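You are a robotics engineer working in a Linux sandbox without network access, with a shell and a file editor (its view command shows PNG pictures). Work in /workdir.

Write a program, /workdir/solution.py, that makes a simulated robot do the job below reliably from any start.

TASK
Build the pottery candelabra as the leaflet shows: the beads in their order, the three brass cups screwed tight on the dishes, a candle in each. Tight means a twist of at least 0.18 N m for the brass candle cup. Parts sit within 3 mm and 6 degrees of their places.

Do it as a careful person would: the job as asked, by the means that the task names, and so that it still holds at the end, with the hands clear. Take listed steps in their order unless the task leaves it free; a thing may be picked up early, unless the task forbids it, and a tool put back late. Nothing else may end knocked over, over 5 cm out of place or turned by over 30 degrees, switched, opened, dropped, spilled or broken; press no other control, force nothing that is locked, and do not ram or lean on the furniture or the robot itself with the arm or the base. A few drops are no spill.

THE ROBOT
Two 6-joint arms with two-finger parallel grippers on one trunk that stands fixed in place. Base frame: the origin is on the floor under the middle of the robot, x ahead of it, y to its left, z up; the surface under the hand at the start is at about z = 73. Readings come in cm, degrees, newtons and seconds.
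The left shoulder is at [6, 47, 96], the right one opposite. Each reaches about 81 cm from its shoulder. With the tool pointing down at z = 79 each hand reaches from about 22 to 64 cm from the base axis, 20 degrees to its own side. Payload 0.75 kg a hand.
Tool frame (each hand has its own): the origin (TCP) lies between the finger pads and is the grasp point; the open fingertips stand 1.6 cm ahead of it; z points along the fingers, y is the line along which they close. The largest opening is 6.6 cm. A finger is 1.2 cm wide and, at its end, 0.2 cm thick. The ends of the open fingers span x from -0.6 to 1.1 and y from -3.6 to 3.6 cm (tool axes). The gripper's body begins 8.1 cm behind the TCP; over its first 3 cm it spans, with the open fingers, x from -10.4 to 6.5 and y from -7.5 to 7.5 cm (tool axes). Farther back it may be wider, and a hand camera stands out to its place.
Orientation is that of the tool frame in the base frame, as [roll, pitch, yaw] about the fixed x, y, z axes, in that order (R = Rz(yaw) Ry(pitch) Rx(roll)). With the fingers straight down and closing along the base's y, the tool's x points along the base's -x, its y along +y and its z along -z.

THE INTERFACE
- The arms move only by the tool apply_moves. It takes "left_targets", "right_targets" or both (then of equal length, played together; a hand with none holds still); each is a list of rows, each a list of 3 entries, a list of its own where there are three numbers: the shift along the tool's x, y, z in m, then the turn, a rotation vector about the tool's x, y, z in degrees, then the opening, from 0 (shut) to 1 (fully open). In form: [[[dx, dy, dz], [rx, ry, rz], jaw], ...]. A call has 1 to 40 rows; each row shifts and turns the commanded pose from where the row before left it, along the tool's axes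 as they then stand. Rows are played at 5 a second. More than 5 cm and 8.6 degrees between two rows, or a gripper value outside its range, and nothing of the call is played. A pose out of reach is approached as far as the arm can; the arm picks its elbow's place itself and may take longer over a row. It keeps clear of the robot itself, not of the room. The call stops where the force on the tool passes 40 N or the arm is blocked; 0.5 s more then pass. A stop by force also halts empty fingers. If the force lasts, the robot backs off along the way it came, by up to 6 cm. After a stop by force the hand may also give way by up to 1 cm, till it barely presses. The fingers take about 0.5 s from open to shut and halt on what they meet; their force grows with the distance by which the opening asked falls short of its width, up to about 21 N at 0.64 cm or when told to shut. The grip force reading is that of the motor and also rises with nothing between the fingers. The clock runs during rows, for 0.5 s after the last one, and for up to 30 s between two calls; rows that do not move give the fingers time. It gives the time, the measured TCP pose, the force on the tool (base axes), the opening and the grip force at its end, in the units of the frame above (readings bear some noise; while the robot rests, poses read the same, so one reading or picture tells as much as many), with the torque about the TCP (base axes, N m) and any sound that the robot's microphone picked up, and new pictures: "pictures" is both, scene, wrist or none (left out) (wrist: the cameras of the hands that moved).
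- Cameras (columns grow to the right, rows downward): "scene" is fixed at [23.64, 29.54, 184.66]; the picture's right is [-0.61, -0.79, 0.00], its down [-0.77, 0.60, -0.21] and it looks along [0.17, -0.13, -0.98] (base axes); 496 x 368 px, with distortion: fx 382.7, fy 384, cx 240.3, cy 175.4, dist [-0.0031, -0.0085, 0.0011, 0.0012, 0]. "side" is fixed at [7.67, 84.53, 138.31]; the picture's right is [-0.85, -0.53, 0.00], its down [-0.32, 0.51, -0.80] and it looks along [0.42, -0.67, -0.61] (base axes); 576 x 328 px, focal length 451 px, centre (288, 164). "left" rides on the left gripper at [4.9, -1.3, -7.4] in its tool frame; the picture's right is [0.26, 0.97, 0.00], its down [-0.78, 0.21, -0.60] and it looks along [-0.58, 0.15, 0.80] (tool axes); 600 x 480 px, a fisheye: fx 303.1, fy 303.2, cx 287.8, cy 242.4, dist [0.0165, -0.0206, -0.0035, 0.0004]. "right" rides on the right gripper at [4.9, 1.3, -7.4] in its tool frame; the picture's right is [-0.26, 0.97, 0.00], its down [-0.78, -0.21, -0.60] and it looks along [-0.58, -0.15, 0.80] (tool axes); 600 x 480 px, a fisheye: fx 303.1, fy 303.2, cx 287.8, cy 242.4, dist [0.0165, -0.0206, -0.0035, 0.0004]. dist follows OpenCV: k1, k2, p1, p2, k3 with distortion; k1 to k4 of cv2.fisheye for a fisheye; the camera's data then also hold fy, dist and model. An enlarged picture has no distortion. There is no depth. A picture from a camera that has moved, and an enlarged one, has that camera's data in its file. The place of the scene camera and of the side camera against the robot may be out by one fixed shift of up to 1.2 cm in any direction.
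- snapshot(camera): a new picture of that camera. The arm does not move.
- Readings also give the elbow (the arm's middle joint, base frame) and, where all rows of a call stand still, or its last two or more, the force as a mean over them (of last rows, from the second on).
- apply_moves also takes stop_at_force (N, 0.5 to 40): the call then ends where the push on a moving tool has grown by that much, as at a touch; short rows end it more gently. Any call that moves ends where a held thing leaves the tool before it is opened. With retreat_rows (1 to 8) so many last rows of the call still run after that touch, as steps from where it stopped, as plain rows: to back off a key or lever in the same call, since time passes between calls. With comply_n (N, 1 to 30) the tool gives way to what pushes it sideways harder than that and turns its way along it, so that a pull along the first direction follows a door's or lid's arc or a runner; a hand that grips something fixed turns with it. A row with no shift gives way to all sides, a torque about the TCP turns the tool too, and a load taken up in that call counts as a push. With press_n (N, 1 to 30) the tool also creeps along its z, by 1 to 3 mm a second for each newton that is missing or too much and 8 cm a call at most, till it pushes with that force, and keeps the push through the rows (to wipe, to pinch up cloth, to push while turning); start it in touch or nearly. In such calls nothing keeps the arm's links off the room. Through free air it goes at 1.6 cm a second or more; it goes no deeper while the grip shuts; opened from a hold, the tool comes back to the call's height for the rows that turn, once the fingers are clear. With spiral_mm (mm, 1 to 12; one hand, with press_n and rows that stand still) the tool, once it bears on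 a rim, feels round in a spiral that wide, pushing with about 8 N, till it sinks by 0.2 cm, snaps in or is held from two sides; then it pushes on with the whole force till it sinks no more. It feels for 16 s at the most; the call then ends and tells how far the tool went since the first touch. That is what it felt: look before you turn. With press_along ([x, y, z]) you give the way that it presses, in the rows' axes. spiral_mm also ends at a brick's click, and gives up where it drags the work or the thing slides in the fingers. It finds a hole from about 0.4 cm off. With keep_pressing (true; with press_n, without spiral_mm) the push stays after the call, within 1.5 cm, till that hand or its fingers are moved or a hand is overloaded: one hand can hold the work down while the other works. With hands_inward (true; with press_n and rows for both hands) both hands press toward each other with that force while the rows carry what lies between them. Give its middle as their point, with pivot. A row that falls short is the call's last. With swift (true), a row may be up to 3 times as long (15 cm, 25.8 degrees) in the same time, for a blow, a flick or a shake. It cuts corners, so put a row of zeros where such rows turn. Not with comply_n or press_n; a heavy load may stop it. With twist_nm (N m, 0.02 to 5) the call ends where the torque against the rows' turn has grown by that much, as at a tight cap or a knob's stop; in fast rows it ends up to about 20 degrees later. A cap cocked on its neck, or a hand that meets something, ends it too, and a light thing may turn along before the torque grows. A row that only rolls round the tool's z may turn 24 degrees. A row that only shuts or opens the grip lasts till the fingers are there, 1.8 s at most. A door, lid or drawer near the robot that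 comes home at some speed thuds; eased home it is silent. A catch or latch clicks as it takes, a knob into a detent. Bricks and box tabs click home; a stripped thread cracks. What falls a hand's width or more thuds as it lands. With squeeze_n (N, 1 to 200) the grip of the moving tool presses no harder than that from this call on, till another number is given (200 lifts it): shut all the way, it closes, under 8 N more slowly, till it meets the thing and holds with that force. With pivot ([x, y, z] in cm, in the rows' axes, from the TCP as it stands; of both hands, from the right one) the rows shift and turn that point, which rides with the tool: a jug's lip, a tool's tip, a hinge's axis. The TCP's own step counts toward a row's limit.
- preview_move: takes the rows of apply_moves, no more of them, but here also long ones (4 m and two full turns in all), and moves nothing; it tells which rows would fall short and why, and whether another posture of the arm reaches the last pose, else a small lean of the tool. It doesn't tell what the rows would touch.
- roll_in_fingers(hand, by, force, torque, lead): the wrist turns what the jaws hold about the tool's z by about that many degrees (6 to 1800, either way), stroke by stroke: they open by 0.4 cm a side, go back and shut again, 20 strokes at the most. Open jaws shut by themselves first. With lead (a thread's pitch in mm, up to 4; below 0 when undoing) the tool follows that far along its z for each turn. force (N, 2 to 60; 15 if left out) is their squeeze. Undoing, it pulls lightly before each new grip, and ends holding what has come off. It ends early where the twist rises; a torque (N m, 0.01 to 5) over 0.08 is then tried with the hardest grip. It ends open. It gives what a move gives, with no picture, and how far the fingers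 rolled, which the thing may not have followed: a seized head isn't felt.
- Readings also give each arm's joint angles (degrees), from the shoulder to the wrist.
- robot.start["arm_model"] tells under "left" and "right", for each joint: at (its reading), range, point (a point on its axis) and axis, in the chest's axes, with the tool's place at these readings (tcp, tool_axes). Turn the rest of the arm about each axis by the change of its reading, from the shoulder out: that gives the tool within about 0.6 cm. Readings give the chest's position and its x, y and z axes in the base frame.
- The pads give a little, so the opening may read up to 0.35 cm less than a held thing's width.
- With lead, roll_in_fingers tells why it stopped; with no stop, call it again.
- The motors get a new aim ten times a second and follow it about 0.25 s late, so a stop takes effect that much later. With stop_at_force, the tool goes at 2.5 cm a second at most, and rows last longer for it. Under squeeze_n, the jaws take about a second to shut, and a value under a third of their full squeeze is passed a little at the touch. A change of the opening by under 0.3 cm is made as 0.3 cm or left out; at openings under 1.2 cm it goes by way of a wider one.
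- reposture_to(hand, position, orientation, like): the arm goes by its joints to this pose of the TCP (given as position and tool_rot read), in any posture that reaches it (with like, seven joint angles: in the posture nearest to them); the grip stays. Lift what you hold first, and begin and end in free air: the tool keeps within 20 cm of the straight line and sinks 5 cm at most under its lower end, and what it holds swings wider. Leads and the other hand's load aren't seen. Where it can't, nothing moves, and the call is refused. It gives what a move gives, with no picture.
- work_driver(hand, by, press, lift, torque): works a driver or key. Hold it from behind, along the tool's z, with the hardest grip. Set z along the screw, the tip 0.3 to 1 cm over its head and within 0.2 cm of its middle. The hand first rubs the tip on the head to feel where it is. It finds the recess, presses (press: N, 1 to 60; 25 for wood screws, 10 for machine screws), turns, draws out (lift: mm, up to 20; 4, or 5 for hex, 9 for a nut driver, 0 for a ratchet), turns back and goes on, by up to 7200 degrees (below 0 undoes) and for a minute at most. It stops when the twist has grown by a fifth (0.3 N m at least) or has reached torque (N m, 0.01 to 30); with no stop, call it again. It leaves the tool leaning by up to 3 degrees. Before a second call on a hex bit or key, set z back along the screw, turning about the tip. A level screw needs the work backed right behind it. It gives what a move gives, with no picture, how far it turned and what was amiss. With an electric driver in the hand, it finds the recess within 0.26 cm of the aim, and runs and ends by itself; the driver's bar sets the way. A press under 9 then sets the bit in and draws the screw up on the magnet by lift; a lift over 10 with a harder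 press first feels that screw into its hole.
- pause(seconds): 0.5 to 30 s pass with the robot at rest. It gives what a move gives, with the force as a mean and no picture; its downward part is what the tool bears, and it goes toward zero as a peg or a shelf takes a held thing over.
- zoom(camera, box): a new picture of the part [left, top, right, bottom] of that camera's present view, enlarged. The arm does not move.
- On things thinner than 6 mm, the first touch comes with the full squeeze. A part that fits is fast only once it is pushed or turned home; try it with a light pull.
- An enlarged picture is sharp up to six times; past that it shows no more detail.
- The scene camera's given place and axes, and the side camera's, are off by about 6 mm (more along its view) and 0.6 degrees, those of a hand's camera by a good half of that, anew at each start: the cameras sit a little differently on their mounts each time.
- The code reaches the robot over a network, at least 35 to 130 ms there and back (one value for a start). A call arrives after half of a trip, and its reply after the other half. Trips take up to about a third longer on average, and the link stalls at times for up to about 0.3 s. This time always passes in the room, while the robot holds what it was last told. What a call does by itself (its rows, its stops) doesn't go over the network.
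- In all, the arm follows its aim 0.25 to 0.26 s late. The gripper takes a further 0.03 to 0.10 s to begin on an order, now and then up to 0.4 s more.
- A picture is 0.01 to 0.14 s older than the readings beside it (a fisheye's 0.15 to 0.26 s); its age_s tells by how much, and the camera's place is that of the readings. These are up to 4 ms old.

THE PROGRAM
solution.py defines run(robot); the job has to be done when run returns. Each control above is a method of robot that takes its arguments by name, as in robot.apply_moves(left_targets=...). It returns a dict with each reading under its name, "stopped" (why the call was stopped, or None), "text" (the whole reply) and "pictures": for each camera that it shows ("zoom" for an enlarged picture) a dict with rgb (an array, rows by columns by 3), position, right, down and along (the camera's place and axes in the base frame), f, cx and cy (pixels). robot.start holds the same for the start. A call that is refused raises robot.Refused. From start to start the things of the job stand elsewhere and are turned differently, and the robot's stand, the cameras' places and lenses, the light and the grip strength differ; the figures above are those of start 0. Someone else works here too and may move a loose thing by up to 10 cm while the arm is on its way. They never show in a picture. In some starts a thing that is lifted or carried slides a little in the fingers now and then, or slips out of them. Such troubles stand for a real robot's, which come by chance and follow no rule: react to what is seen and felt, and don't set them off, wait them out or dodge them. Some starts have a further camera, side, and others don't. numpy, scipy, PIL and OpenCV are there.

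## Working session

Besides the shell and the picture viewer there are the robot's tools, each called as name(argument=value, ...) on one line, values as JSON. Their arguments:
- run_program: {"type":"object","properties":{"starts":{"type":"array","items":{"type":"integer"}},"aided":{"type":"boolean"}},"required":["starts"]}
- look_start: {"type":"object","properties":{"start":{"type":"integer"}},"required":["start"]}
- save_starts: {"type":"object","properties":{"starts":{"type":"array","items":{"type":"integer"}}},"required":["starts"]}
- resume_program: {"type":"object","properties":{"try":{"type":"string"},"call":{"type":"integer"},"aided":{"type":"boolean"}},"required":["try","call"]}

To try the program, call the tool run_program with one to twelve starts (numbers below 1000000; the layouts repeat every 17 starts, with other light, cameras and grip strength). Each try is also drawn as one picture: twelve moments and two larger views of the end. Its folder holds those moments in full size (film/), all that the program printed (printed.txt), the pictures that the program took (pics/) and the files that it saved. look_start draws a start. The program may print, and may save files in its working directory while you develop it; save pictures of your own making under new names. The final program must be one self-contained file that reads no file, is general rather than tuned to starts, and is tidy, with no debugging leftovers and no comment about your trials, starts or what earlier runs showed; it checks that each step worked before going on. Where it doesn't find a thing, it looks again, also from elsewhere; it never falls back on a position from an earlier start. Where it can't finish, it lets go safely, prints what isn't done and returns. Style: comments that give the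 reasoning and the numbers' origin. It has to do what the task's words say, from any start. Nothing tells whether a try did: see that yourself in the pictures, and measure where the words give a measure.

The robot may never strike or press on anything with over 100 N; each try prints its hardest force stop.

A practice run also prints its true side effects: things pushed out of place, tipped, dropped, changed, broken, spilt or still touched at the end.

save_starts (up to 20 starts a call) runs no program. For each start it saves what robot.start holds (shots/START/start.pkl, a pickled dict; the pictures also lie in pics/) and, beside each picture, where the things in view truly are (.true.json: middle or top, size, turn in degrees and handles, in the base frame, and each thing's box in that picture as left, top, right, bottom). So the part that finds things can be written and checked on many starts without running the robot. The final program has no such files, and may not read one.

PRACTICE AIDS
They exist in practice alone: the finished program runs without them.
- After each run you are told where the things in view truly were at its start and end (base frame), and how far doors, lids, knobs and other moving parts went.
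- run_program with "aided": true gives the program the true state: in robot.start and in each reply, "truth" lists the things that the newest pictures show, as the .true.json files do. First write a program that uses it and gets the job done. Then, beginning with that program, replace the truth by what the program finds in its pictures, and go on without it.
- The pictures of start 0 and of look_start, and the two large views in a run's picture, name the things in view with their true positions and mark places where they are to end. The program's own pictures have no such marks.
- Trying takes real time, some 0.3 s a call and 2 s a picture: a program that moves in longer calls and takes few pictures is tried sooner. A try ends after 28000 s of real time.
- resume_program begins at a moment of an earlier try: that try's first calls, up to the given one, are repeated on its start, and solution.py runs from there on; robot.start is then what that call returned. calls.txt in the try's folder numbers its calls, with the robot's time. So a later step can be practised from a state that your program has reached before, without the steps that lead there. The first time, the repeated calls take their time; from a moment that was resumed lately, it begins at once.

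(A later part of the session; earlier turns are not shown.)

run_program(starts=[208,209,210,211,222,223,229,233,235,238,212,218])

```text
start 208: the program ran to its end; ended at 1350 s after 643 calls; force stops 0; side effects: none; picture: runs/025_start208/film.png
truly, at the start (base frame, cm): candelabra base middle [49.6, 2.6, 80.3], turned 177.0 degrees; diamond bead middle [33.8, 28.1, 74.2], turned -150.0 degrees; ball bead middle [46.6, -23.2, 75.5], turned 70.0 degrees; disc bead middle [52.0, 37.0, 74.6], turned -90.0 degrees; drip dish middle [30.5, -11.8, 73.6], turned -88.0 degrees; beeswax candle middle [59.9, 22.4, 77.3], turned -17.0 degrees; ball bead middle [45.9, 46.8, 75.5], turned 135.0 degrees; disc bead middle [51.5, 18.5, 74.6], turned -82.0 degrees; barrel bead middle [32.5, 41.3, 75.5], turned 167.0 degrees; drip dish middle [55.5, -34.5, 73.6], turned -178.0 degrees; beeswax candle middle [68.5, -10.7, 77.3], turned 109.0 degrees; diamond bead middle [53.7, -16.6, 75.1], turned -25.0 degrees; ball bead middle [67.4, 20.5, 75.5], turned 98.0 degrees; disc bead middle [46.3, -36.2, 73.7], turned -35.0 degrees; drip dish middle [67.0, 32.1, 74.5], turned -45.0 degrees; beeswax candle middle [70.2, 43.3, 77.3], turned -122.0 degrees
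truly, at the end (base frame, cm): candelabra base middle [33.6, 11.1, 79.9], turned 177.0 degrees; diamond bead middle [23.8, 11.5, 76.3], turned 177.0 degrees; ball bead middle [33.7, 11.1, 77.1], turned 12.0 degrees; disc bead middle [33.7, 11.0, 79.4], turned -129.0 degrees; drip dish middle [23.5, 11.6, 82.7], turned -64.0 degrees; beeswax candle middle [33.3, 11.1, 90.2], turned -44.0 degrees; ball bead middle [43.6, 10.6, 79.9], turned 103.0 degrees; disc bead middle [43.6, 10.6, 82.2], turned -135.0 degrees; barrel bead middle [33.6, 11.2, 82.6], turned 127.0 degrees; drip dish middle [33.4, 11.2, 85.7], turned -158.0 degrees; beeswax candle middle [43.3, 10.6, 88.0], turned 136.0 degrees; diamond bead middle [43.7, 10.7, 77.1], turned 73.0 degrees; ball bead middle [23.6, 11.6, 79.1], turned -91.0 degrees; disc bead middle [23.6, 11.5, 81.4], turned 169.0 degrees; drip dish middle [43.5, 10.7, 83.5], turned -76.0 degrees; beeswax candle middle [23.4, 11.6, 87.2], turned 177.0 degrees
The candelabra is built.

start 209: the program ran to its end; ended at 1256 s after 620 calls; force stops 0; side effects: none; picture: runs/025_start209/film.png
truly, at the start (base frame, cm): candelabra base middle [41.5, 14.3, 80.1], turned -63.0 degrees; diamond bead middle [43.0, 33.5, 74.7], turned 39.0 degrees; ball bead middle [49.2, -15.1, 75.5], turned -17.0 degrees; disc bead middle [76.2, 42.2, 74.6], turned -65.0 degrees; drip dish middle [65.3, -11.4, 74.5], turned -57.0 degrees; beeswax candle middle [71.0, 15.0, 77.3], turned 56.0 degrees; ball bead middle [31.3, 52.1, 74.6], turned -26.0 degrees; disc bead middle [66.8, 7.6, 74.6], turned 43.0 degrees; barrel bead middle [40.4, 44.7, 74.7], turned 90.0 degrees; drip dish middle [38.0, -6.5, 73.6], turned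 167.0 degrees; beeswax candle middle [58.8, 22.4, 77.3], turned -109.0 degrees; diamond bead middle [57.1, -12.7, 75.1], turned 3.0 degrees; ball bead middle [69.0, 24.1, 75.5], turned 55.0 degrees; disc bead middle [58.7, -21.7, 74.6], turned -158.0 degrees; drip dish middle [61.3, 49.5, 74.5], turned 4.0 degrees; beeswax candle middle [55.4, 48.1, 77.3], turned -115.0 degrees
truly, at the end (base frame, cm): candelabra base middle [30.8, 7.4, 79.4], turned -76.0 degrees; diamond bead middle [33.3, -2.4, 76.2], turned 176.0 degrees; ball bead middle [33.2, -2.3, 79.0], turned 5.0 degrees; disc bead middle [28.2, 17.1, 81.3], turned 144.0 degrees; drip dish middle [28.3, 17.0, 82.6], turned -18.0 degrees; beeswax candle middle [28.3, 17.1, 87.1], turned 119.0 degrees; ball bead middle [28.3, 17.0, 79.0], turned -151.0 degrees; disc bead middle [30.8, 7.4, 78.9], turned -92.0 degrees; barrel bead middle [30.8, 7.4, 82.1], turned -122.0 degrees; drip dish middle [33.3, -2.3, 82.6], turned -174.0 degrees; beeswax candle middle [33.3, -2.3, 87.1], turned -144.0 degrees; diamond bead middle [28.3, 17.0, 76.2], turned 50.0 degrees; ball bead middle [30.8, 7.3, 76.6], turned -53.0 degrees; disc bead middle [33.3, -2.3, 81.3], turned -125.0 degrees; drip dish middle [30.7, 7.4, 85.2], turned -46.0 degrees; beeswax candle middle [30.8, 7.3, 89.7], turned -175.0 degrees
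The candelabra is built.

start 210: the simulator could not run this start; take another

start 211: the program ran to its end; ended at 1236 s after 614 calls; force stops 0; side effects: none; picture: runs/025_start211/film.png
truly, at the start (base frame, cm): candelabra base middle [48.0, -10.0, 80.3], turned -90.0 degrees; diamond bead middle [38.0, -8.1, 74.7], turned 46.0 degrees; ball bead middle [34.2, -42.3, 74.6], turned 134.0 degrees; disc bead middle [52.0, 17.0, 74.6], turned -90.0 degrees; drip dish middle [45.0, -33.2, 74.5], turned -57.0 degrees; beeswax candle middle [69.1, 7.1, 77.3], turned 153.0 degrees; ball bead middle [32.3, 18.6, 74.6], turned -134.0 degrees; disc bead middle [56.5, 1.1, 74.6], turned 176.0 degrees; barrel bead middle [42.8, 20.3, 76.4], turned -103.0 degrees; drip dish middle [60.5, -43.5, 74.5], turned -90.0 degrees; beeswax candle middle [57.7, -16.5, 77.3], turned -174.0 degrees; diamond bead middle [48.2, -56.5, 74.2], turned 155.0 degrees; ball bead middle [64.5, -12.1, 75.5], turned -91.0 degrees; disc bead middle [40.3, -57.2, 73.7], turned 124.0 degrees; drip dish middle [59.4, 19.5, 74.5], turned 92.0 degrees; beeswax candle middle [50.1, 26.4, 77.3], turned 93.0 degrees
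truly, at the end (base frame, cm): candelabra base middle [31.6, -3.1, 79.4], turned -86.0 degrees; diamond bead middle [32.4, -13.1, 76.2], turned 106.0 degrees; ball bead middle [31.6, -3.2, 76.6], turned -7.0 degrees; disc bead middle [32.4, -13.0, 81.3], turned 157.0 degrees; drip dish middle [31.6, -3.1, 85.2], turned 14.0 degrees; beeswax candle middle [30.8, 6.9, 87.1], turned -132.0 degrees; ball bead middle [30.7, 6.8, 79.0], turned -144.0 degrees; disc bead middle [31.5, -3.1, 78.9], turned -67.0 degrees; barrel bead middle [31.6, -3.1, 82.1], turned -129.0 degrees; drip dish middle [32.4, -13.1, 82.6], turned -41.0 degrees; beeswax candle middle [31.6, -3.1, 89.7], turned -144.0 degrees; diamond bead middle [30.8, 6.8, 76.2], turned -86.0 degrees; ball bead middle [32.4, -13.1, 79.0], turned 31.0 degrees; disc bead middle [30.8, 6.8, 81.3], turned -174.0 degrees; drip dish middle [30.9, 6.8, 82.6], turned 42.0 degrees; beeswax candle middle [32.4, -13.1, 87.1], turned 32.0 degrees
The candelabra is built.

start 222: the program ran to its end; ended at 1142 s after 561 calls; force stops 0; side effects: none; picture: runs/025_start222/film.png
truly, at the start (base frame, cm): candelabra base middle [49.8, 1.6, 80.3], turned -96.0 degrees; diamond bead middle [45.4, 21.0, 75.1], turned -81.0 degrees; ball bead middle [44.2, -19.1, 75.5], turned 93.0 degrees; disc bead middle [52.5, 31.8, 74.6], turned 33.0 degrees; drip dish middle [28.0, -18.5, 73.6], turned 168.0 degrees; beeswax candle middle [62.5, 3.6, 77.3], turned -63.0 degrees; ball bead middle [43.2, 51.3, 74.6], turned -49.0 degrees; disc bead middle [67.7, -13.6, 74.6], turned -148.0 degrees; barrel bead middle [45.9, 27.3, 76.4], turned -177.0 degrees; drip dish middle [53.3, -29.3, 74.5],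 turned -137.0 degrees; beeswax candle middle [59.9, -3.3, 77.3], turned 151.0 degrees; diamond bead middle [57.3, -41.0, 74.6], turned -62.0 degrees; ball bead middle [63.3, 8.5, 75.5], turned -10.0 degrees; disc bead middle [61.6, -30.7, 74.6], turned 81.0 degrees; drip dish middle [70.8, 26.8, 74.5], turned -100.0 degrees; beeswax candle middle [68.7, 34.4, 77.3], turned -96.0 degrees
truly, at the end (base frame, cm): candelabra base middle [31.7, 0.9, 79.9], turned -126.0 degrees; diamond bead middle [25.9, -7.1, 76.3], turned 93.0 degrees; ball bead middle [25.8, -7.1, 79.1], turned 149.0 degrees; disc bead middle [25.7, -7.2, 81.4], turned -99.0 degrees; drip dish middle [31.5, 0.7, 85.7], turned 156.0 degrees; beeswax candle middle [37.3, 8.8, 87.9], turned -98.0 degrees; ball bead middle [37.5, 9.0, 79.9], turned -75.0 degrees; disc bead middle [31.6, 1.0, 79.4], turned -24.0 degrees; barrel bead middle [31.6, 0.9, 82.6], turned 149.0 degrees; drip dish middle [25.7, -7.2, 82.7], turned -94.0 degrees; beeswax candle middle [25.6, -7.4, 87.2], turned 165.0 degrees; diamond bead middle [37.6, 9.1, 77.1], turned 91.0 degrees; ball bead middle [31.7, 1.0, 77.1], turned -108.0 degrees; disc bead middle [37.5, 9.0, 82.2], turned 152.0 degrees; drip dish middle [37.4, 8.9, 83.5], turned 134.0 degrees; beeswax candle middle [31.4, 0.6, 90.2], turned -146.0 degrees
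The candelabra is built.

start 223: the program ran to its end; ended at 1235 s after 603 calls; force stops 0; side effects: none; picture: runs/025_start223/film.png
truly, at the start (base frame, cm): candelabra base middle [48.0, 0.0, 80.3], turned -90.0 degrees; diamond bead middle [35.0, 4.8, 74.2], turned -111.0 degrees; ball bead middle [60.4, -45.9, 74.6], turned 93.0 degrees; disc bead middle [50.4, 36.8, 74.6], turned -139.0 degrees; drip dish middle [52.2, -31.0, 74.5], turned -7.0 degrees; beeswax candle middle [68.5, 9.2, 77.3], turned 20.0 degrees; ball bead middle [28.7, 29.8, 74.6], turned 81.0 degrees; disc bead middle [58.4, -3.2, 74.6], turned 95.0 degrees; barrel bead middle [33.2, 43.8, 75.5], turned -70.0 degrees; drip dish middle [62.0, -29.2, 74.5], turned -141.0 degrees; beeswax candle middle [55.2, -17.2, 77.3], turned 10.0 degrees; diamond bead middle [47.9, -21.6, 75.1], turned 85.0 degrees; ball bead middle [62.0, 8.3, 75.5], turned -133.0 degrees; disc bead middle [25.7, -35.8, 73.7], turned 57.0 degrees; drip dish middle [72.9, 27.3, 74.3], turned -53.0 degrees; beeswax candle middle [61.1, 28.1, 77.3], turned 131.0 degrees
truly, at the end (base frame, cm): candelabra base middle [31.0, 1.5, 79.4], turned -103.0 degrees; diamond bead middle [28.6, -8.2, 76.2], turned -112.0 degrees; ball bead middle [33.3, 11.2, 79.0], turned 137.0 degrees; disc bead middle [28.7, -8.2, 81.3], turned 171.0 degrees; drip dish middle [28.7, -8.3, 82.6], turned 101.0 degrees; beeswax candle middle [33.3, 11.2, 87.1], turned 99.0 degrees; ball bead middle [28.7, -8.2, 79.0], turned 139.0 degrees; disc bead middle [30.9, 1.6, 78.9], turned 97.0 degrees; barrel bead middle [31.0, 1.5, 82.1], turned 134.0 degrees; drip dish middle [33.2, 11.3, 82.6], turned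 -103.0 degrees; beeswax candle middle [31.0, 1.6, 89.7], turned 48.0 degrees; diamond bead middle [33.2, 11.2, 76.2], turned 108.0 degrees; ball bead middle [31.0, 1.5, 76.6], turned -90.0 degrees; disc bead middle [33.3, 11.3, 81.3], turned -39.0 degrees; drip dish middle [31.0, 1.5, 85.2], turned -169.0 degrees; beeswax candle middle [28.7, -8.2, 87.1], turned 81.0 degrees
The candelabra is built.

start 229: the simulator could not run this start; take another

start 233: the program ran to its end; ended at 1410 s after 680 calls; force stops 0; side effects: none; picture: runs/025_start233/film.png
truly, at the start (base frame, cm): candelabra base middle [41.0, 4.2, 80.0], turned -43.0 degrees; diamond bead middle [55.0, 22.9, 75.1], turned -3.0 degrees; ball bead middle [35.5, -28.8, 74.6], turned -42.0 degrees; disc bead middle [60.1, 31.6, 74.6], turned 44.0 degrees; drip dish middle [59.1, -35.3, 74.5], turned -103.0 degrees; beeswax candle middle [62.8, 17.9, 77.3], turned -35.0 degrees; ball bead middle [38.5, 40.7, 74.6], turned -123.0 degrees; disc bead middle [60.9, -2.6, 74.6], turned -93.0 degrees; barrel bead middle [41.5, 30.4, 75.5], turned 50.0 degrees; drip dish middle [36.1, -15.1, 73.6], turned 116.0 degrees; beeswax candle middle [66.8, -3.0, 77.3], turned 60.0 degrees; diamond bead middle [49.0, -14.5, 75.1], turned -90.0 degrees; ball bead middle [68.2, 18.5, 75.5], turned -93.0 degrees; disc bead middle [50.8, -33.7, 74.6], turned 178.0 degrees; drip dish middle [58.9, 42.8, 74.5], turned -27.0 degrees; beeswax candle middle [74.6, 33.5, 77.3], turned 2.0 degrees
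truly, at the end (base frame, cm): candelabra base middle [32.5, 2.0, 79.4], turned -50.0 degrees; diamond bead middle [26.0, 9.7, 76.2], turned -100.0 degrees; ball bead middle [32.5, 2.0, 76.6], turned 88.0 degrees; disc bead middle [26.0, 9.6, 81.3], turned -54.0 degrees; drip dish middle [32.4, 2.0, 85.2], turned 41.0 degrees; beeswax candle middle [32.4, 2.0, 89.7], turned -69.0 degrees; ball bead middle [26.1, 9.6, 79.0], turned -145.0 degrees; disc bead middle [32.5, 2.1, 78.9], turned -112.0 degrees; barrel bead middle [32.5, 2.0, 82.1], turned 60.0 degrees; drip dish middle [38.9, -5.6, 82.6], turned 136.0 degrees; beeswax candle middle [26.1, 9.6, 87.1], turned 33.0 degrees; diamond bead middle [39.0, -5.6, 76.2], turned -75.0 degrees; ball bead middle [38.9, -5.6, 79.0], turned 174.0 degrees; disc bead middle [38.9, -5.6, 81.3], turned -132.0 degrees; drip dish middle [26.1, 9.6, 82.6], turned -72.0 degrees; beeswax candle middle [39.0, -5.6, 87.1], turned -43.0 degrees
The candelabra is built.

start 235: the program ran to its end; ended at 1253 s after 618 calls; force stops 0; side effects: none; picture: runs/025_start235/film.png
truly, at the start (base frame, cm): candelabra base middle [41.1, 14.6, 80.2], turned 0.0 degrees; diamond bead middle [29.6, 1.8, 74.2], turned 121.0 degrees; ball bead middle [30.8, -12.4, 74.6], turned -93.0 degrees; disc bead middle [64.8, 48.8, 74.6], turned -131.0 degrees; drip dish middle [50.1, -30.7, 74.3], turned -156.0 degrees; beeswax candle middle [66.4, 2.5, 77.3], turned -103.0 degrees; ball bead middle [32.7, 39.3, 74.6], turned -10.0 degrees; disc bead middle [58.9, 2.6, 74.6], turned -78.0 degrees; barrel bead middle [44.3, 41.5, 76.4], turned 112.0 degrees; drip dish middle [61.5, -23.9, 74.5], turned 124.0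 degrees; beeswax candle middle [54.2, -11.5, 77.3], turned -98.0 degrees; diamond bead middle [59.6, -13.1, 75.1], turned 11.0 degrees; ball bead middle [65.0, 11.9, 75.5], turned -23.0 degrees; disc bead middle [40.6, -22.7, 74.6], turned -78.0 degrees; drip dish middle [54.8, 46.7, 74.5], turned -31.0 degrees; beeswax candle middle [67.3, 36.6, 77.3], turned -11.0 degrees
truly, at the end (base frame, cm): candelabra base middle [34.1, 11.2, 79.9], turned 3.0 degrees; diamond bead middle [24.2, 10.7, 76.3], turned 63.0 degrees; ball bead middle [24.1, 10.6, 79.1], turned -168.0 degrees; disc bead middle [24.0, 10.6, 81.4], turned 109.0 degrees; drip dish middle [33.9, 11.2, 85.7], turned 141.0 degrees; beeswax candle middle [23.9, 10.6, 87.2], turned 149.0 degrees; ball bead middle [44.1, 11.7, 79.9], turned -56.0 degrees; disc bead middle [34.1, 11.2, 79.4], turned 22.0 degrees; barrel bead middle [34.0, 11.2, 82.6], turned 49.0 degrees; drip dish middle [44.1, 11.7, 83.6], turned 151.0 degrees; beeswax candle middle [33.7, 11.2, 90.2], turned -172.0 degrees; diamond bead middle [44.2, 11.7, 77.1], turned 46.0 degrees; ball bead middle [34.2, 11.2, 77.1], turned 80.0 degrees; disc bead middle [44.1, 11.7, 82.2], turned 53.0 degrees; drip dish middle [24.0, 10.7, 82.7], turned -64.0 degrees; beeswax candle middle [43.8, 11.8, 88.0], turned -44.0 degrees
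The candelabra is built.

start 238: the program ran to its end; ended at 1272 s after 615 calls; force stops 0; side effects: none; picture: runs/025_start238/film.png
truly, at the start (base frame, cm): candelabra base middle [36.3, 5.6, 80.0], turned 51.0 degrees; diamond bead middle [47.7, 29.6, 75.1], turned 99.0 degrees; ball bead middle [32.9, -24.7, 74.6], turned -77.0 degrees; disc bead middle [50.6, 41.4, 74.6], turned -59.0 degrees; drip dish middle [50.5, -17.6, 74.5], turned 66.0 degrees; beeswax candle middle [58.6, 22.0, 77.3], turned 146.0 degrees; ball bead middle [32.8, 42.4, 74.6], turned -167.0 degrees; disc bead middle [59.6, -8.9, 74.6], turned 114.0 degrees; barrel bead middle [47.5, 49.1, 76.4], turned 17.0 degrees; drip dish middle [60.5, -23.5, 74.5], turned -90.0 degrees; beeswax candle middle [59.4, 13.3, 77.3], turned -156.0 degrees; diamond bead middle [58.1, -35.2, 74.2], turned 105.0 degrees; ball bead middle [68.5, 19.8, 75.5], turned -30.0 degrees; disc bead middle [24.0, -13.4, 73.7], turned -58.0 degrees; drip dish middle [68.5, 48.9, 74.5], turned -1.0 degrees; beeswax candle middle [59.8, 32.5, 77.3], turned 62.0 degrees
truly, at the end (base frame, cm): candelabra base middle [34.5, 3.4, 80.0], turned 50.0 degrees; diamond bead middle [28.2, -4.2, 76.3], turned 27.0 degrees; ball bead middle [34.5, 3.4, 77.1], turned 116.0 degrees; disc bead middle [40.8, 11.0, 82.2], turned -137.0 degrees; drip dish middle [34.2, 3.2, 85.8], turned -20.0 degrees; beeswax candle middle [40.6, 10.9, 88.0], turned 123.0 degrees; ball bead middle [28.1, -4.2, 79.1], turned 36.0 degrees; disc bead middle [34.4, 3.3, 79.4], turned 139.0 degrees; barrel bead middle [34.4, 3.3, 82.6], turned -52.0 degrees; drip dish middle [40.7, 10.9, 83.6], turned -22.0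 degrees; beeswax candle middle [27.8, -4.5, 87.2], turned 168.0 degrees; diamond bead middle [41.0, 11.1, 77.1], turned -159.0 degrees; ball bead middle [40.9, 11.0, 79.9], turned -52.0 degrees; disc bead middle [28.0, -4.3, 81.4], turned -137.0 degrees; drip dish middle [27.9, -4.4, 82.8], turned -70.0 degrees; beeswax candle middle [34.1, 3.1, 90.2], turned 19.0 degrees
The candelabra is built.

start 212: the program ran to its end; ended at 1239 s after 600 calls; force stops 0; side effects: none; picture: runs/025_start212/film.png
truly, at the start (base frame, cm): candelabra base middle [42.9, 6.9, 80.1], turned 166.0 degrees; diamond bead middle [44.2, 20.5, 75.1], turned -121.0 degrees; ball bead middle [42.3, -36.1, 74.6], turned 179.0 degrees; disc bead middle [56.7, 35.5, 74.6], turned -98.0 degrees; drip dish middle [57.5, -23.5, 74.5], turned -90.0 degrees; beeswax candle middle [64.8, -7.0, 77.3], turned 34.0 degrees; ball bead middle [38.2, 36.5, 74.6], turned 170.0 degrees; disc bead middle [63.2, 13.1, 74.6], turned 101.0 degrees; barrel bead middle [47.6, 43.7, 76.4], turned -27.0 degrees; drip dish middle [57.4, -33.5, 74.5], turned 125.0 degrees; beeswax candle middle [62.4, -0.9, 77.3], turned -113.0 degrees; diamond bead middle [39.4, -25.8, 74.2], turned 102.0 degrees; ball bead middle [72.2, 25.6, 75.5], turned -111.0 degrees; disc bead middle [53.8, -14.3, 74.6], turned 129.0 degrees; drip dish middle [67.8, 43.5, 74.5], turned 23.0 degrees; beeswax candle middle [76.7, 36.9, 77.3], turned -151.0 degrees
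truly, at the end (base frame, cm): candelabra base middle [33.4, 13.9, 79.9], turned 173.0 degrees; diamond bead middle [43.4, 12.6, 77.1], turned -89.0 degrees; ball bead middle [23.4, 15.1, 79.1], turned 35.0 degrees; disc bead middle [43.1, 12.7, 82.2], turned -127.0 degrees; drip dish middle [23.2, 15.1, 82.7], turned -1.0 degrees; beeswax candle middle [23.1, 15.2, 87.2], turned 63.0 degrees; ball bead middle [43.4, 12.6, 79.9], turned 166.0 degrees; disc bead middle [33.3, 13.8, 79.4], turned -178.0 degrees; barrel bead middle [33.2, 13.9, 82.6], turned -80.0 degrees; drip dish middle [33.1, 13.8, 85.7], turned 155.0 degrees; beeswax candle middle [33.0, 13.9, 90.2], turned -85.0 degrees; diamond bead middle [23.6, 15.1, 76.3], turned -64.0 degrees; ball bead middle [33.4, 13.9, 77.1], turned -30.0 degrees; disc bead middle [23.3, 15.1, 81.4], turned -158.0 degrees; drip dish middle [43.1, 12.6, 83.5], turned -16.0 degrees; beeswax candle middle [43.0, 12.6, 88.0], turned 85.0 degrees
The candelabra is built.

start 218: the simulator could not run this start; take another
```

```bash
cd /workdir; ls runs | grep ^025; for d in runs/025_*; do echo == $d $(ls $d | wc -l); grep -E "TROUBLE|stopped|short|blocker|entered False" $d/debug.txt | grep -v "torque" | cut -c1-130; done; free -m; df -h /workdir | tail -1
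```

```text
025_start208
025_start209
025_start210
025_start211
025_start212
025_start218
025_start222
025_start223
025_start229
025_start233
025_start235
025_start238
== runs/025_start208 442
[53 124s] stopped stopped in row 8 (left hand): the held thing left the tool; the commanded pose is now the measured one
[53 124s] TROUBLE stopped in row 8 (left hand): the held thing left the tool
[160 348s] blocker candle
[579 1217s] entered False
== runs/025_start209 442
[48 96s] TROUBLE the dish is no longer where it was
[429 865s] entered False
== runs/025_start210 30
== runs/025_start211 432
[138 290s] blocker candle
[309 618s] TROUBLE the dish is not where it was seen
== runs/025_start212 422
== runs/025_start218 29
== runs/025_start222 391
== runs/025_start223 429
[118 247s] entered False
[311 615s] blocker candle
[332 665s] stopped stopped in row 5 (left hand): the held thing left the tool; the commanded pose is now the measured one
[332 665s] TROUBLE stopped in row 5 (left hand): the held thing left the tool
== runs/025_start229 38
== runs/025_start233 483
[167 338s] blocker candle
[233 473s] stopped stopped in row 9 (right hand): the held thing left the tool; the commanded pose is now the measured one
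[233 473s] TROUBLE stopped in row 9 (right hand): the held thing left the tool
[294 586s] TROUBLE the barrel is no longer where it was
== runs/025_start235 434
[67 131s] blocker candle
[412 834s] entered False
[427 854s] entered False
== runs/025_start238 435
[262 542s] TROUBLE the dish is no longer where it was
[410 849s] entered False
               total        used        free      shared  buff/cache   available
Mem:            3984         376        3082          13         771        3608
Swap:              0           0           0
/dev/vda        252G  7.5G   74G  10% /
```

```bash
cd /workdir && ls && ls src dev runs | head -150 && wc -l src/*.py && cat dev/mk.sh
```

```text
__pycache__
dev
pics
runs
shots
solution.py
src
start0
v
dev:
cal.pkl
crop.py
data.py
e1.py
e10.py
e2.py
e3.py
e4.py
e5.py
e6.py
e7.py
e8.py
e9.py
env.py
exp_common.py
hook.py
lagdata.py
lib0.py
loc.pkl
mk.sh
mont.py
mosaics.pkl
obs.pkl
refine.py
replay.py
shapefit.py
src_022
src_024
sub.py
sv_1.pkl
sv_14.pkl
sv_16.pkl
sv_17.pkl
sv_206.pkl
sv_207.pkl
sv_212.pkl
sv_213.pkl
sv_214.pkl
sv_215.pkl
sv_216.pkl
sv_217.pkl
sv_218.pkl
sv_219.pkl
sv_22.pkl
sv_220.pkl
sv_26.pkl
sv_29.pkl
sv_30.pkl
sv_32.pkl
sv_7.pkl
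sv_8.pkl
t1.py
t10.py
t11.py
t12.py
t13.py
t14.py
t15.py
t16.py
t17.py
t18.py
t19.py
t2.py
t20.py
t21.py
t22.py
t23.py
t24.py
t25.py
t26.py
t27.py
t28.py
t29.py
t3.py
t30.py
t31.py
t32.py
t32_0.pkl
t32_1.pkl
t33.py
t34.py
t35.py
t36.py
t37.py
t38.py
t4.py
t5.py
t6.py
t7.py
t8.py
t9.py
top.pkl
vis0.py
x1.py
x2.py
x3.py

runs:
002_start0
003_start0
004_start0
005_start17
005_start22
005_start26
005_start29
005_start30
005_start32
006_start13
007_start1
007_start14
007_start16
009_start0
009_start1
010_start6
010_start9
011_start6
011_start9
012_start9
013_start26
014_start26
015_start26
016_start2
017_start2
017_start26
018_start0
018_start1
018_start17
018_start19
018_start2
018_start26
018_start3
018_start36
018_start4
018_start5
019_start2
020_start2
021_start0
021_start2
021_start26
022_start0
022_start1
022_start26
022_start3
022_start4
022_start5
022_start6
022_start7
022_start8
023_start0
   228 src/p1_geometry.py
   187 src/p2_outline.py
   312 src/p3_arm.py
   102 src/p4_base.py
   231 src/p5_survey.py
   144 src/p6_room.py
   262 src/p7_plan.py
   612 src/p8_job.py
  2078 total
#!/bin/bash
# mk.sh [experiment.py [state.pkl]]
cd /workdir
cat src/p*.py dev/hook.py > solution.py
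[ -n "$2" ] && python -c "import sys,zlib,base64;print('STATE=%r'%base64.b64encode(zlib.compress(open('$2','rb').read())))" >> solution.py
[ -n "$1" ] && cat $1 >> solution.py
python -m py_compile solution.py
```

```bash
cd /workdir && cat src/p1_geometry.py src/p2_outline.py
```

```text
"""Build the pottery candelabra: thread the beads and dishes, screw on the cups, set the candles.

Lengths are in cm and angles in degrees.  A pose is a pair (position, rotation matrix).
"""
from functools import partial
from itertools import product

import cv2
import numpy as np

UP = np.array([0.0, 0.0, 1.0])


class Trouble(Exception):
    """A step did not work; the message says which."""


# ------------------------------------------------------------------------------------ geometry

def unit(v):
    v = np.asarray(v, float)
    return v / np.maximum(np.linalg.norm(v, axis=-1, keepdims=True), 1e-12)


def norm(v):
    return np.linalg.norm(v, axis=-1)


def angle(a, b):
    return np.degrees(np.arccos(np.clip((unit(a) * unit(b)).sum(-1), -1, 1)))


def turn(vector):
    """Rotation matrix of a rotation vector."""
    return cv2.Rodrigues(np.radians(np.array(vector, float)))[0]


def turn_vector(R):
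    """Rotation vector of a rotation matrix, exact for small angles too."""
    skew = np.array([R[2, 1] - R[1, 2], R[0, 2] - R[2, 0], R[1, 0] - R[0, 1]]) / 2
    return unit(skew) * np.degrees(np.arctan2(norm(skew), (np.trace(R) - 1) / 2))


def about(axis, degrees):
    """Rotation matrices about the x (0), y (1) or z (2) axis, for one angle or many."""
    a = np.radians(degrees)
    i, j = (axis + 1) % 3, (axis + 2) % 3
    R = np.zeros(np.shape(a) + (3, 3))
    R[..., axis, axis] = 1
    R[..., i, i] = R[..., j, j] = np.cos(a)
    R[..., j, i], R[..., i, j] = np.sin(a), -np.sin(a)
    return R


def frame(z):
    """Some rotation matrix whose third column lies along z."""
    z = unit(z)
    y = unit(np.cross(z, np.eye(3)[np.abs(z).argmin()]))
    return np.c_[np.cross(y, z), y, z]


def swing(a, b):
    """The shortest rotation that takes direction a to direction b."""
    return turn(unit(np.cross(a, b)) * angle(a, b))


def across(v, axis):
    """The part of v at right angles to the unit vector axis."""
    return v - (v @ axis) * axis


# -------------------------------------------------------------------------------------- shapes

CIRCLE = about(2, np.arange(64) * 360 / 64)[:, :, 0]


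def silhouette(cloud, eye, axis=None):
    """The points of a convex cloud that form its outline as seen from eye."""
    X = (cloud - eye) @ frame(cloud.mean(0) - eye if axis is None else axis)
    flat = (1000 * X[:, :2] / np.maximum(X[:, 2:], 0.05)).astype(np.float32)
    return cloud[cv2.convexHull(flat, returnPoints=False)[:, 0]]


def resample(loop, step):
    """Evenly spaced points on a closed loop, and the loop's direction at each."""
    closed = np.vstack([loop, loop[:1]])
    way = np.r_[0, np.cumsum(norm(np.diff(closed, axis=0)))]
    s = np.arange(step / 2, way[-1], step)

    def at(t):
        return np.stack([np.interp(t % way[-1], way, closed[:, k]) for k in range(3)], -1)
    return at(s), unit(at(s + 0.3 * step) - at(s - 0.3 * step))


class Convex:
    """A convex body, given by its corners, of which only the silhouette is used."""

    def __init__(self, cloud, axis=None):
        self.cloud, self.axis = np.array(cloud, float), axis

    def loops(self, eye):
        return [silhouette(self.cloud, eye, self.axis)]

    def hides(self, points, eye):
        return np.zeros(len(points), bool)


class Turned:
    """A body of revolution about z: its outer profile upward and its inner one downward, as
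    (radius, z), and the sharp rings that show as edges in a picture."""

    def __init__(self, outer, inner, rings):
        outer = np.array(outer, float)
        self.radius, self.half = outer[:, 0].max(), np.abs(outer[:, 1]).max()
        self.outer = outer
        self.cloud = np.vstack([CIRCLE * r + UP * z for r, z in outer])
        self.rings = [CIRCLE * r + UP * z for r, z in rings]
        # The cross-section as a picture of 0.01 cm cells, to look up what is solid.
        self.section = np.zeros((int(self.half * 200) + 3, int(self.radius * 100) + 3), np.uint8)
        polygon = (np.vstack([outer, inner]) + [0, self.half + 0.01]) * 100
        cv2.fillPoly(self.section, [np.round(polygon).astype(np.int32)], 1)

    def loops(self, eye):
        return [silhouette(self.cloud, eye)] + self.rings

    def hides(self, points, eye):
        """Which points have this body between them and the eye."""
        d = unit(eye - points)
        a = np.maximum((d[:, :2] ** 2).sum(1), 1e-9)
        nearest = -(points[:, :2] * d[:, :2]).sum(1) / a
        chord = nearest ** 2 - ((points[:, :2] ** 2).sum(1) - self.radius ** 2) / a
        root = np.sqrt(np.maximum(chord, 0))
        ends = (np.array([[-self.half], [self.half]]) - points[:, 2]) / (d[:, 2] + 1e-9)
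        first = np.maximum(np.maximum(nearest - root, ends.min(0)), 0.06)
        last = np.minimum(np.minimum(nearest + root, ends.max(0)), norm(eye - points))
        k = np.flatnonzero((chord > 0) & (last > first))
        t = first[k, None] + (last - first)[k, None] * np.linspace(0.02, 0.98, 20)
        X = points[k, None] + d[k, None] * t[..., None]
        row = ((X[..., 2] + self.half) * 100 + 1.5).astype(int)
        column = (norm(X[..., :2]) * 100 + 0.5).astype(int)
        hidden = np.zeros(len(points), bool)
        hidden[k] = self.section[np.clip(row, 0, self.section.shape[0] - 1),
                                 np.minimum(column, self.section.shape[1] - 1)].any(1)
        return hidden


# The sizes below were measured on enlarged pictures of the parts.  z is from a part's middle.
BORE, CHAMFER, ROD_RADIUS = 0.47, 0.125, 0.39


def bead(radii, heights, rings=()):
    """A bead from the upper half of its profile; the lower half mirrors it."""
    upper = list(zip(radii, heights))
    top = heights[-1]
    mouth = [(BORE + CHAMFER, top), (BORE, top - CHAMFER)]
    rings = mouth + list(rings)

    def mirrored(profile):
        return [(r, -z) for r, z in profile[::-1]]
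    return Turned(mirrored(upper) + upper, mouth + mirrored(mouth), rings + mirrored(rings))


QUARTER = np.linspace(0, 1, 7)
SHAPES = {
    'diamond': bead([2.1, 1.2], [0.4, 1.2], [(2.1, 0.4), (1.2, 1.2)]),
    'ball': bead(np.sqrt(1.9 ** 2 - (1.9 ** 2 - 1.1 ** 2) * QUARTER ** 2), 1.6 * QUARTER),
    'barrel': bead(1.65 - 0.47 * QUARTER ** 2, 2.5 * QUARTER, [(1.18, 2.5)]),
    'disc': bead(2.17 + 0.33 * np.cos(QUARTER * np.pi / 2),
                 0.37 + 0.33 * np.sin(QUARTER * np.pi / 2)),
    'dish': Turned([(2.3, -0.65), (2.79, -0.29), (2.9, 0.58), (2.83, 0.65)],
                   [(2.68, 0.65), (2.6, 0.61), (2.1, -0.15), (BORE, -0.15), (BORE, -0.52),
                    (BORE + CHAMFER, -0.65)],
                   [(2.6, 0.61), (2.1, -0.15), (BORE, -0.15), (BORE, -0.52),
                    (BORE + CHAMFER, -0.65)]),
    'cup': Turned([(1.08, -1.48), (1.36, -1.2), (1.36, 1.48)],
                  [(1.16, 1.48), (1.04, 1.1), (1.04, -0.2), (0.4, -0.2), (0.4, -1.48)],
                  [(1.36, 1.48), (1.15, 1.48), (0.4, -0.2), (1.08, -1.48), (0.4, -1.48)]),
    'candle': Turned([(0.88, -3.4), (1.0, -3.27), (1.0, 2.8), (0.13, 3.4)],
                     [(0, 3.4), (0, -3.4)], [(1.0, 2.8)]),
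}

SHAPES['candle'].rings.append(np.outer([3.4, 4.05], UP))       # the wick

# How much higher the next part's foot sits than this one's: cups and candles sit in a hollow.
RISE = {kind: 2 * shape.half for kind, shape in SHAPES.items()} | {'dish': 0.5, 'cup': 1.28}

# The base's own frame: the origin is at the middle rod's foot and x points to the round end.
PLATE_THICKNESS, PLATE_HALF_WIDTH = 1.83, 4.38
ROD_X = (-10.0, 0.0, 10.0)
ROD_LENGTH = (8.35, 10.95, 8.35)


def plate():
    """The base's plate: one end is a half circle, the other has rounded corners."""
    w, corner = PLATE_HALF_WIDTH, 2.15
    arcs = ((14.29 - w, 0, w, -90, 90, 13), (corner - 14.18, w - corner, corner, 90, 180, 7),
            (corner - 14.18, corner - w, corner, 180, 270, 7))
    edge = ((0.3, 0), (0.09, -0.09), (0, -0.3), (0, 0.25 - PLATE_THICKNESS),
            (0.25, -PLATE_THICKNESS))
    return Convex(np.vstack([about(2, np.linspace(a0, a1, n))[:, :, 0] * (r - inset) + [x, y, z]
                             for inset, z in edge for x, y, r, a0, a1, n in arcs]), -UP)


def rod(length):
    h, tip = length / 2, ROD_RADIUS - 0.09
    return Turned([(ROD_RADIUS, -h), (ROD_RADIUS, h - 0.09), (tip, h)], [(0, h), (0, -h)],
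                  [(tip, h)])


def alone(shape):
    """A model is a list of (shape, offset) that move as one."""
    return [(shape, np.zeros(3))]


BARE_BASE = alone(plate()) + [(rod(h), np.array([x, 0, h / 2])) for x, h in zip(ROD_X, ROD_LENGTH)]

# Sections of a finger in the tool's frame: z, least and greatest x, and least and greatest y
# counted from half the opening.  They were measured in the hand cameras' pictures.
FINGER = ((1.66, -0.2, 0.79, 0.0, 0.19), (-2.96, -1.8, 1.73, 0.43, 2.19),
          (-4.3, -2.7, 2.9, 0.5, 2.8), (-7.0, -3.0, 3.0, 0.7, 3.0))
FULL_OPENING = 6.6


def fingers(opening, sections=FINGER):
    return [(Convex([(x, side * (opening / 2 + y), z) for z, x0, x1, y0, y1 in sections
                     for x in (x0, x1) for y in (y0, y1)]), np.zeros(3)) for side in (1, -1)]


# ---------------------------------------------------------------- fitting outlines to pictures

class View:
    """A picture together with the place of its camera (axes: right, down, along as rows)."""

    def __init__(self, picture, eye, axes):
        self.rgb, self.eye, self.axes = picture['rgb'], eye, axes
        self.focal = np.array([picture['f'], picture.get('fy', picture['f'])])
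        self.centre = np.array([picture['cx'], picture['cy']]) - 0.5   # to pixel indices
        self.fisheye = picture['dist'] if picture.get('model') == 'fisheye' else None
        self.smooth = cv2.GaussianBlur(self.rgb.astype(np.float32), (0, 0), 0.7)
        self.mask = np.zeros(self.rgb.shape[:2], np.uint8)             # 1 where nothing counts
        if self.fisheye is not None:
            self.mask += 1
            cv2.circle(self.mask, tuple(int(c) for c in self.centre), 310, 0, -1)  # lit circle
        self.gradients = None

    def project(self, points):
        X = (points - self.eye) @ self.axes.T
        if self.fisheye is None:
            return self.centre + self.focal * X[..., :2] / np.maximum(X[..., 2:], 1e-3)
        r = np.maximum(norm(X[..., :2]), 1e-9)[..., None]
        theta = np.arctan2(r, X[..., 2:])
        bend = np.polyval(np.r_[self.fisheye[::-1], 1], np.minimum(theta, 1.3) ** 2)
        return self.centre + self.focal * X[..., :2] / r * theta * bend

    def shows(self, pixels):
        height, width = self.mask.shape
        u, v = pixels[..., 0].astype(int), pixels[..., 1].astype(int)
        inside = (u > 2) & (v > 2) & (u < width - 3) & (v < height - 3)
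        return inside & (self.mask[np.clip(v, 0, height - 1), np.clip(u, 0, width - 1)] == 0)

    def region(self, model, p, R, grow=0):
        """The pixels that a model covers, as a picture of 0 and 1."""
        covered = np.zeros_like(self.mask)
        for shape, offset in model:
            loop = silhouette((shape.cloud + offset) @ R.T + p, self.eye)
            pixels = np.clip(self.project(resample(loop, 0.2)[0]), -3000, 3000)
            cv2.fillPoly(covered, [np.round(pixels).astype(np.int32)], 1)
        disc = cv2.getStructuringElement(cv2.MORPH_ELLIPSE, (2 * abs(grow) + 1,) * 2)
        return (cv2.dilate if grow > 0 else cv2.erode)(covered, disc)

    def cover(self, model, p, R, grow=4):
        """Leave out what lies behind this model."""
        self.mask |= self.region(model, p, R, grow)


def contour(model, eye, step):
    """Visible points on a model's edges, and the edges' directions there."""
    points, tangents, owners = [], [], []
    for i, (shape, offset) in enumerate(model):
        for j, loop in enumerate(shape.loops(eye - offset)):
            P, T = resample(loop, step)
            seen = ~shape.hides(P, eye - offset) if j else np.ones(len(P), bool)
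            points.append(P[seen] + offset)
            tangents.append(T[seen])
            owners.append(np.full(seen.sum(), i))
    P, T, owner = np.vstack(points), np.vstack(tangents), np.concatenate(owners)
    seen = np.ones(len(P), bool)
    if len(model) > 1:
        for i, (shape, offset) in enumerate(model):
            seen &= ~(shape.hides(P - offset, eye - offset) & (owner != i))
    return P[seen], T[seen]


def nearest_edges(view, pixels, normals, reach):
    """Along each normal, the signed way to the best edge nearby and its strength (0 to 1)."""
    half = int(np.ceil(2.5 * reach)) + 2
    way = np.arange(-half, half + 1.0)
    beside = (normals[:, ::-1] * [1, -1])[:, None, None] * np.array([-1.5, 0, 1.5])[:, None]
    grid = pixels[:, None, None] + normals[:, None, None] * way[:, None, None] + beside
    grid = grid.astype(np.float32).reshape(len(pixels), -1, 2)
    colour = cv2.remap(view.smooth, grid[..., 0], grid[..., 1], cv2.INTER_LINEAR,
                       borderMode=cv2.BORDER_REPLICATE).reshape(len(pixels), -1, 3, 3).mean(2)
    # Contrast relative to the local colour, so that light and shade count alike.
    slope = norm((colour[:, 2:] - colour[:, :-2]) / (colour.mean(1, keepdims=True) + 25))
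    before, here, after = slope[:, :-2], slope[:, 1:-1], slope[:, 2:]
    peak = (here >= before) & (here > after)
    shift = way[2:-2] + peak * 0.5 * (before - after) / np.minimum(before - 2 * here + after, -1e-9)
    strength = peak * here ** 2 / (here ** 2 + 0.07 ** 2)     # grain gives well under 0.07
    best = (strength * (1 + here) * np.exp(-0.5 * (shift / reach) ** 2)).argmax(1)
    rows = np.arange(len(pixels))
    return shift[rows, best], strength[rows, best]


def belief(shift, tilt, R=np.eye(3)):
    """Inverse covariance of a pose from its spreads along and about the axes of R."""
    spreads = np.r_[np.ones(3) * shift, np.ones(3) * tilt]
    axes = np.kron(np.eye(2), R)
    return axes @ np.diag(1 / spreads ** 2) @ axes.T


class Fit:
    """The pose at which a model's edges lie on those of a picture.

    It starts at `start`, looks for edges within ever fewer pixels (`reaches`), and is held
    to the pose `expected` by the inverse covariance `weight`.  score is the share of the
    model's visible edge that was found, and info the inverse covariance that the picture gave.
    """

    def __init__(self, view, model, start, weight, reaches=(8, 5, 3, 2, 1.5), expected=None,
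                 step=0.2):
        (p, R), (p0, R0) = start, expected or start
        self.p, self.R, self.score, self.length = p, R, 0.0, 0.0
        for reach in reaches:
            P, T = contour(model, (view.eye - p) @ R, step)
            X = P @ R.T + p
            pixels = view.project(X)
            seen = view.shows(pixels)
            if seen.sum() < 8:
                return
            X, T, pixels = X[seen], T[seen] @ R.T, pixels[seen]
            motion = (view.project(X[:, None] + 0.01 * np.eye(3)) - pixels[:, None]) / 0.01
            normals = unit((T[:, None] @ motion)[:, 0])[:, ::-1] * [1, -1]
            misses, strength = nearest_edges(view, pixels, normals, reach)
            pull = (motion @ normals[..., None])[..., 0]
            J = np.c_[pull, np.radians(np.cross(X - p, pull))]
            back, change = np.r_[p0 - p, turn_vector(R0 @ R.T)], np.zeros(6)
            # An edge errs alike over some 2 cm of its length, by about a third of the reach.
            worth = step / 2 / (reach / 3) ** 2
            for scale in reach * np.array([1, 0.6, 0.4]):     # stray edges count less and less
                trust = strength / (1 + ((misses - J @ change) / scale) ** 2) ** 2 * worth
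                self.info = (J.T * trust) @ J
                change = np.linalg.solve(self.info + weight, (J.T * trust) @ misses + weight @ back)
            p, R = p + change[:3], turn(change[3:]) @ R
        self.found = strength * np.exp(-0.5 * (misses - J @ change) ** 2)
        self.p, self.R, self.pixels = p, R, pixels
        self.score, self.length = self.found.mean(), len(pixels) * step

    def plain_share(self):
        """The score with edges that fall together in the picture counted once, and how many
        points then count."""
        if not self.length:
            return 0.0, 0.0
        counts = 1 / np.exp(-0.5 * (norm(self.pixels[:, None] - self.pixels) / 1.5) ** 2).sum(1)
        return self.found @ counts / counts.sum(), counts.sum()

    def merit(self):
        """For comparing fits of a part that lie differently: a longer outline proves more."""
        share, count = self.plain_share()
        return share * count ** 0.25


def search(view, model, p, R, radius, count=2, step=0.25):
    """The best few places for a model within `radius` pixels of p, at the same distance."""
    pad = 2 * 200
    if view.gradients is None:
        # For each of eight directions, how much of an edge there is at each pixel.
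        image = cv2.GaussianBlur(view.smooth, (0, 0), 1.2)
        level = 4 * (cv2.GaussianBlur(view.smooth, (0, 0), 5) + 25)
        gx, gy = (cv2.Sobel(image, cv2.CV_32F, i, 1 - i) / level for i in (1, 0))
        slopes = [norm(gx * np.float32(np.cos(a)) + gy * np.float32(np.sin(a)))
                  for a in np.arange(8) * np.pi / 8]
        view.gradients = []
        for k in range(8):
            edge = np.maximum(slopes[k] - slopes[k - 4], 0)
            edge = cv2.dilate(edge / (edge + 0.08), np.ones((3, 3)))
            edge = np.where(view.mask, np.float32(0.15), cv2.GaussianBlur(edge, (0, 0), 1.5))
            view.gradients.append(np.pad(edge, pad, constant_values=0.15))
    radius = 2 * min(int(radius) // 2, 100)
    P, T = contour(model, (view.eye - p) @ R, step)
    X = P @ R.T + p
    pixels = view.project(X)
    run = view.project(X + T @ R.T * 0.01) - pixels
    bins = np.round(np.arctan2(run[:, 1], run[:, 0]) * 8 / np.pi + 4).astype(int) % 8
    near = ((pixels > -190) & (pixels < np.array(view.mask.shape[::-1]) + 190)).all(1)
    votes = np.zeros((radius + 1, radius + 1))
    for (u, v), k in zip(np.round(pixels[near]).astype(int) + pad, bins[near]):
        votes += view.gradients[k][v - radius:v + radius + 1:2, u - radius:u + radius + 1:2]
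    places = []
    for _ in range(count):
        v, u = np.unravel_index(votes.argmax(), votes.shape)
        votes[max(0, v - 5):v + 6, max(0, u - 5):u + 6] = 0
        goal, place = view.project(p) + 2 * np.array([u, v]) - radius, p
        for _ in range(4):
            sideways = frame(place - view.eye)[:, :2].T
            motion = (view.project(place + 0.01 * sideways) - view.project(place)) / 0.01
            place = place + np.linalg.solve(motion.T, goal - view.project(place)) @ sideways
            place = view.eye + unit(place - view.eye) * norm(p - view.eye)
        places.append(place)
    return places


def best(fits):
    return max(fits, key=lambda fit: fit.score)
```

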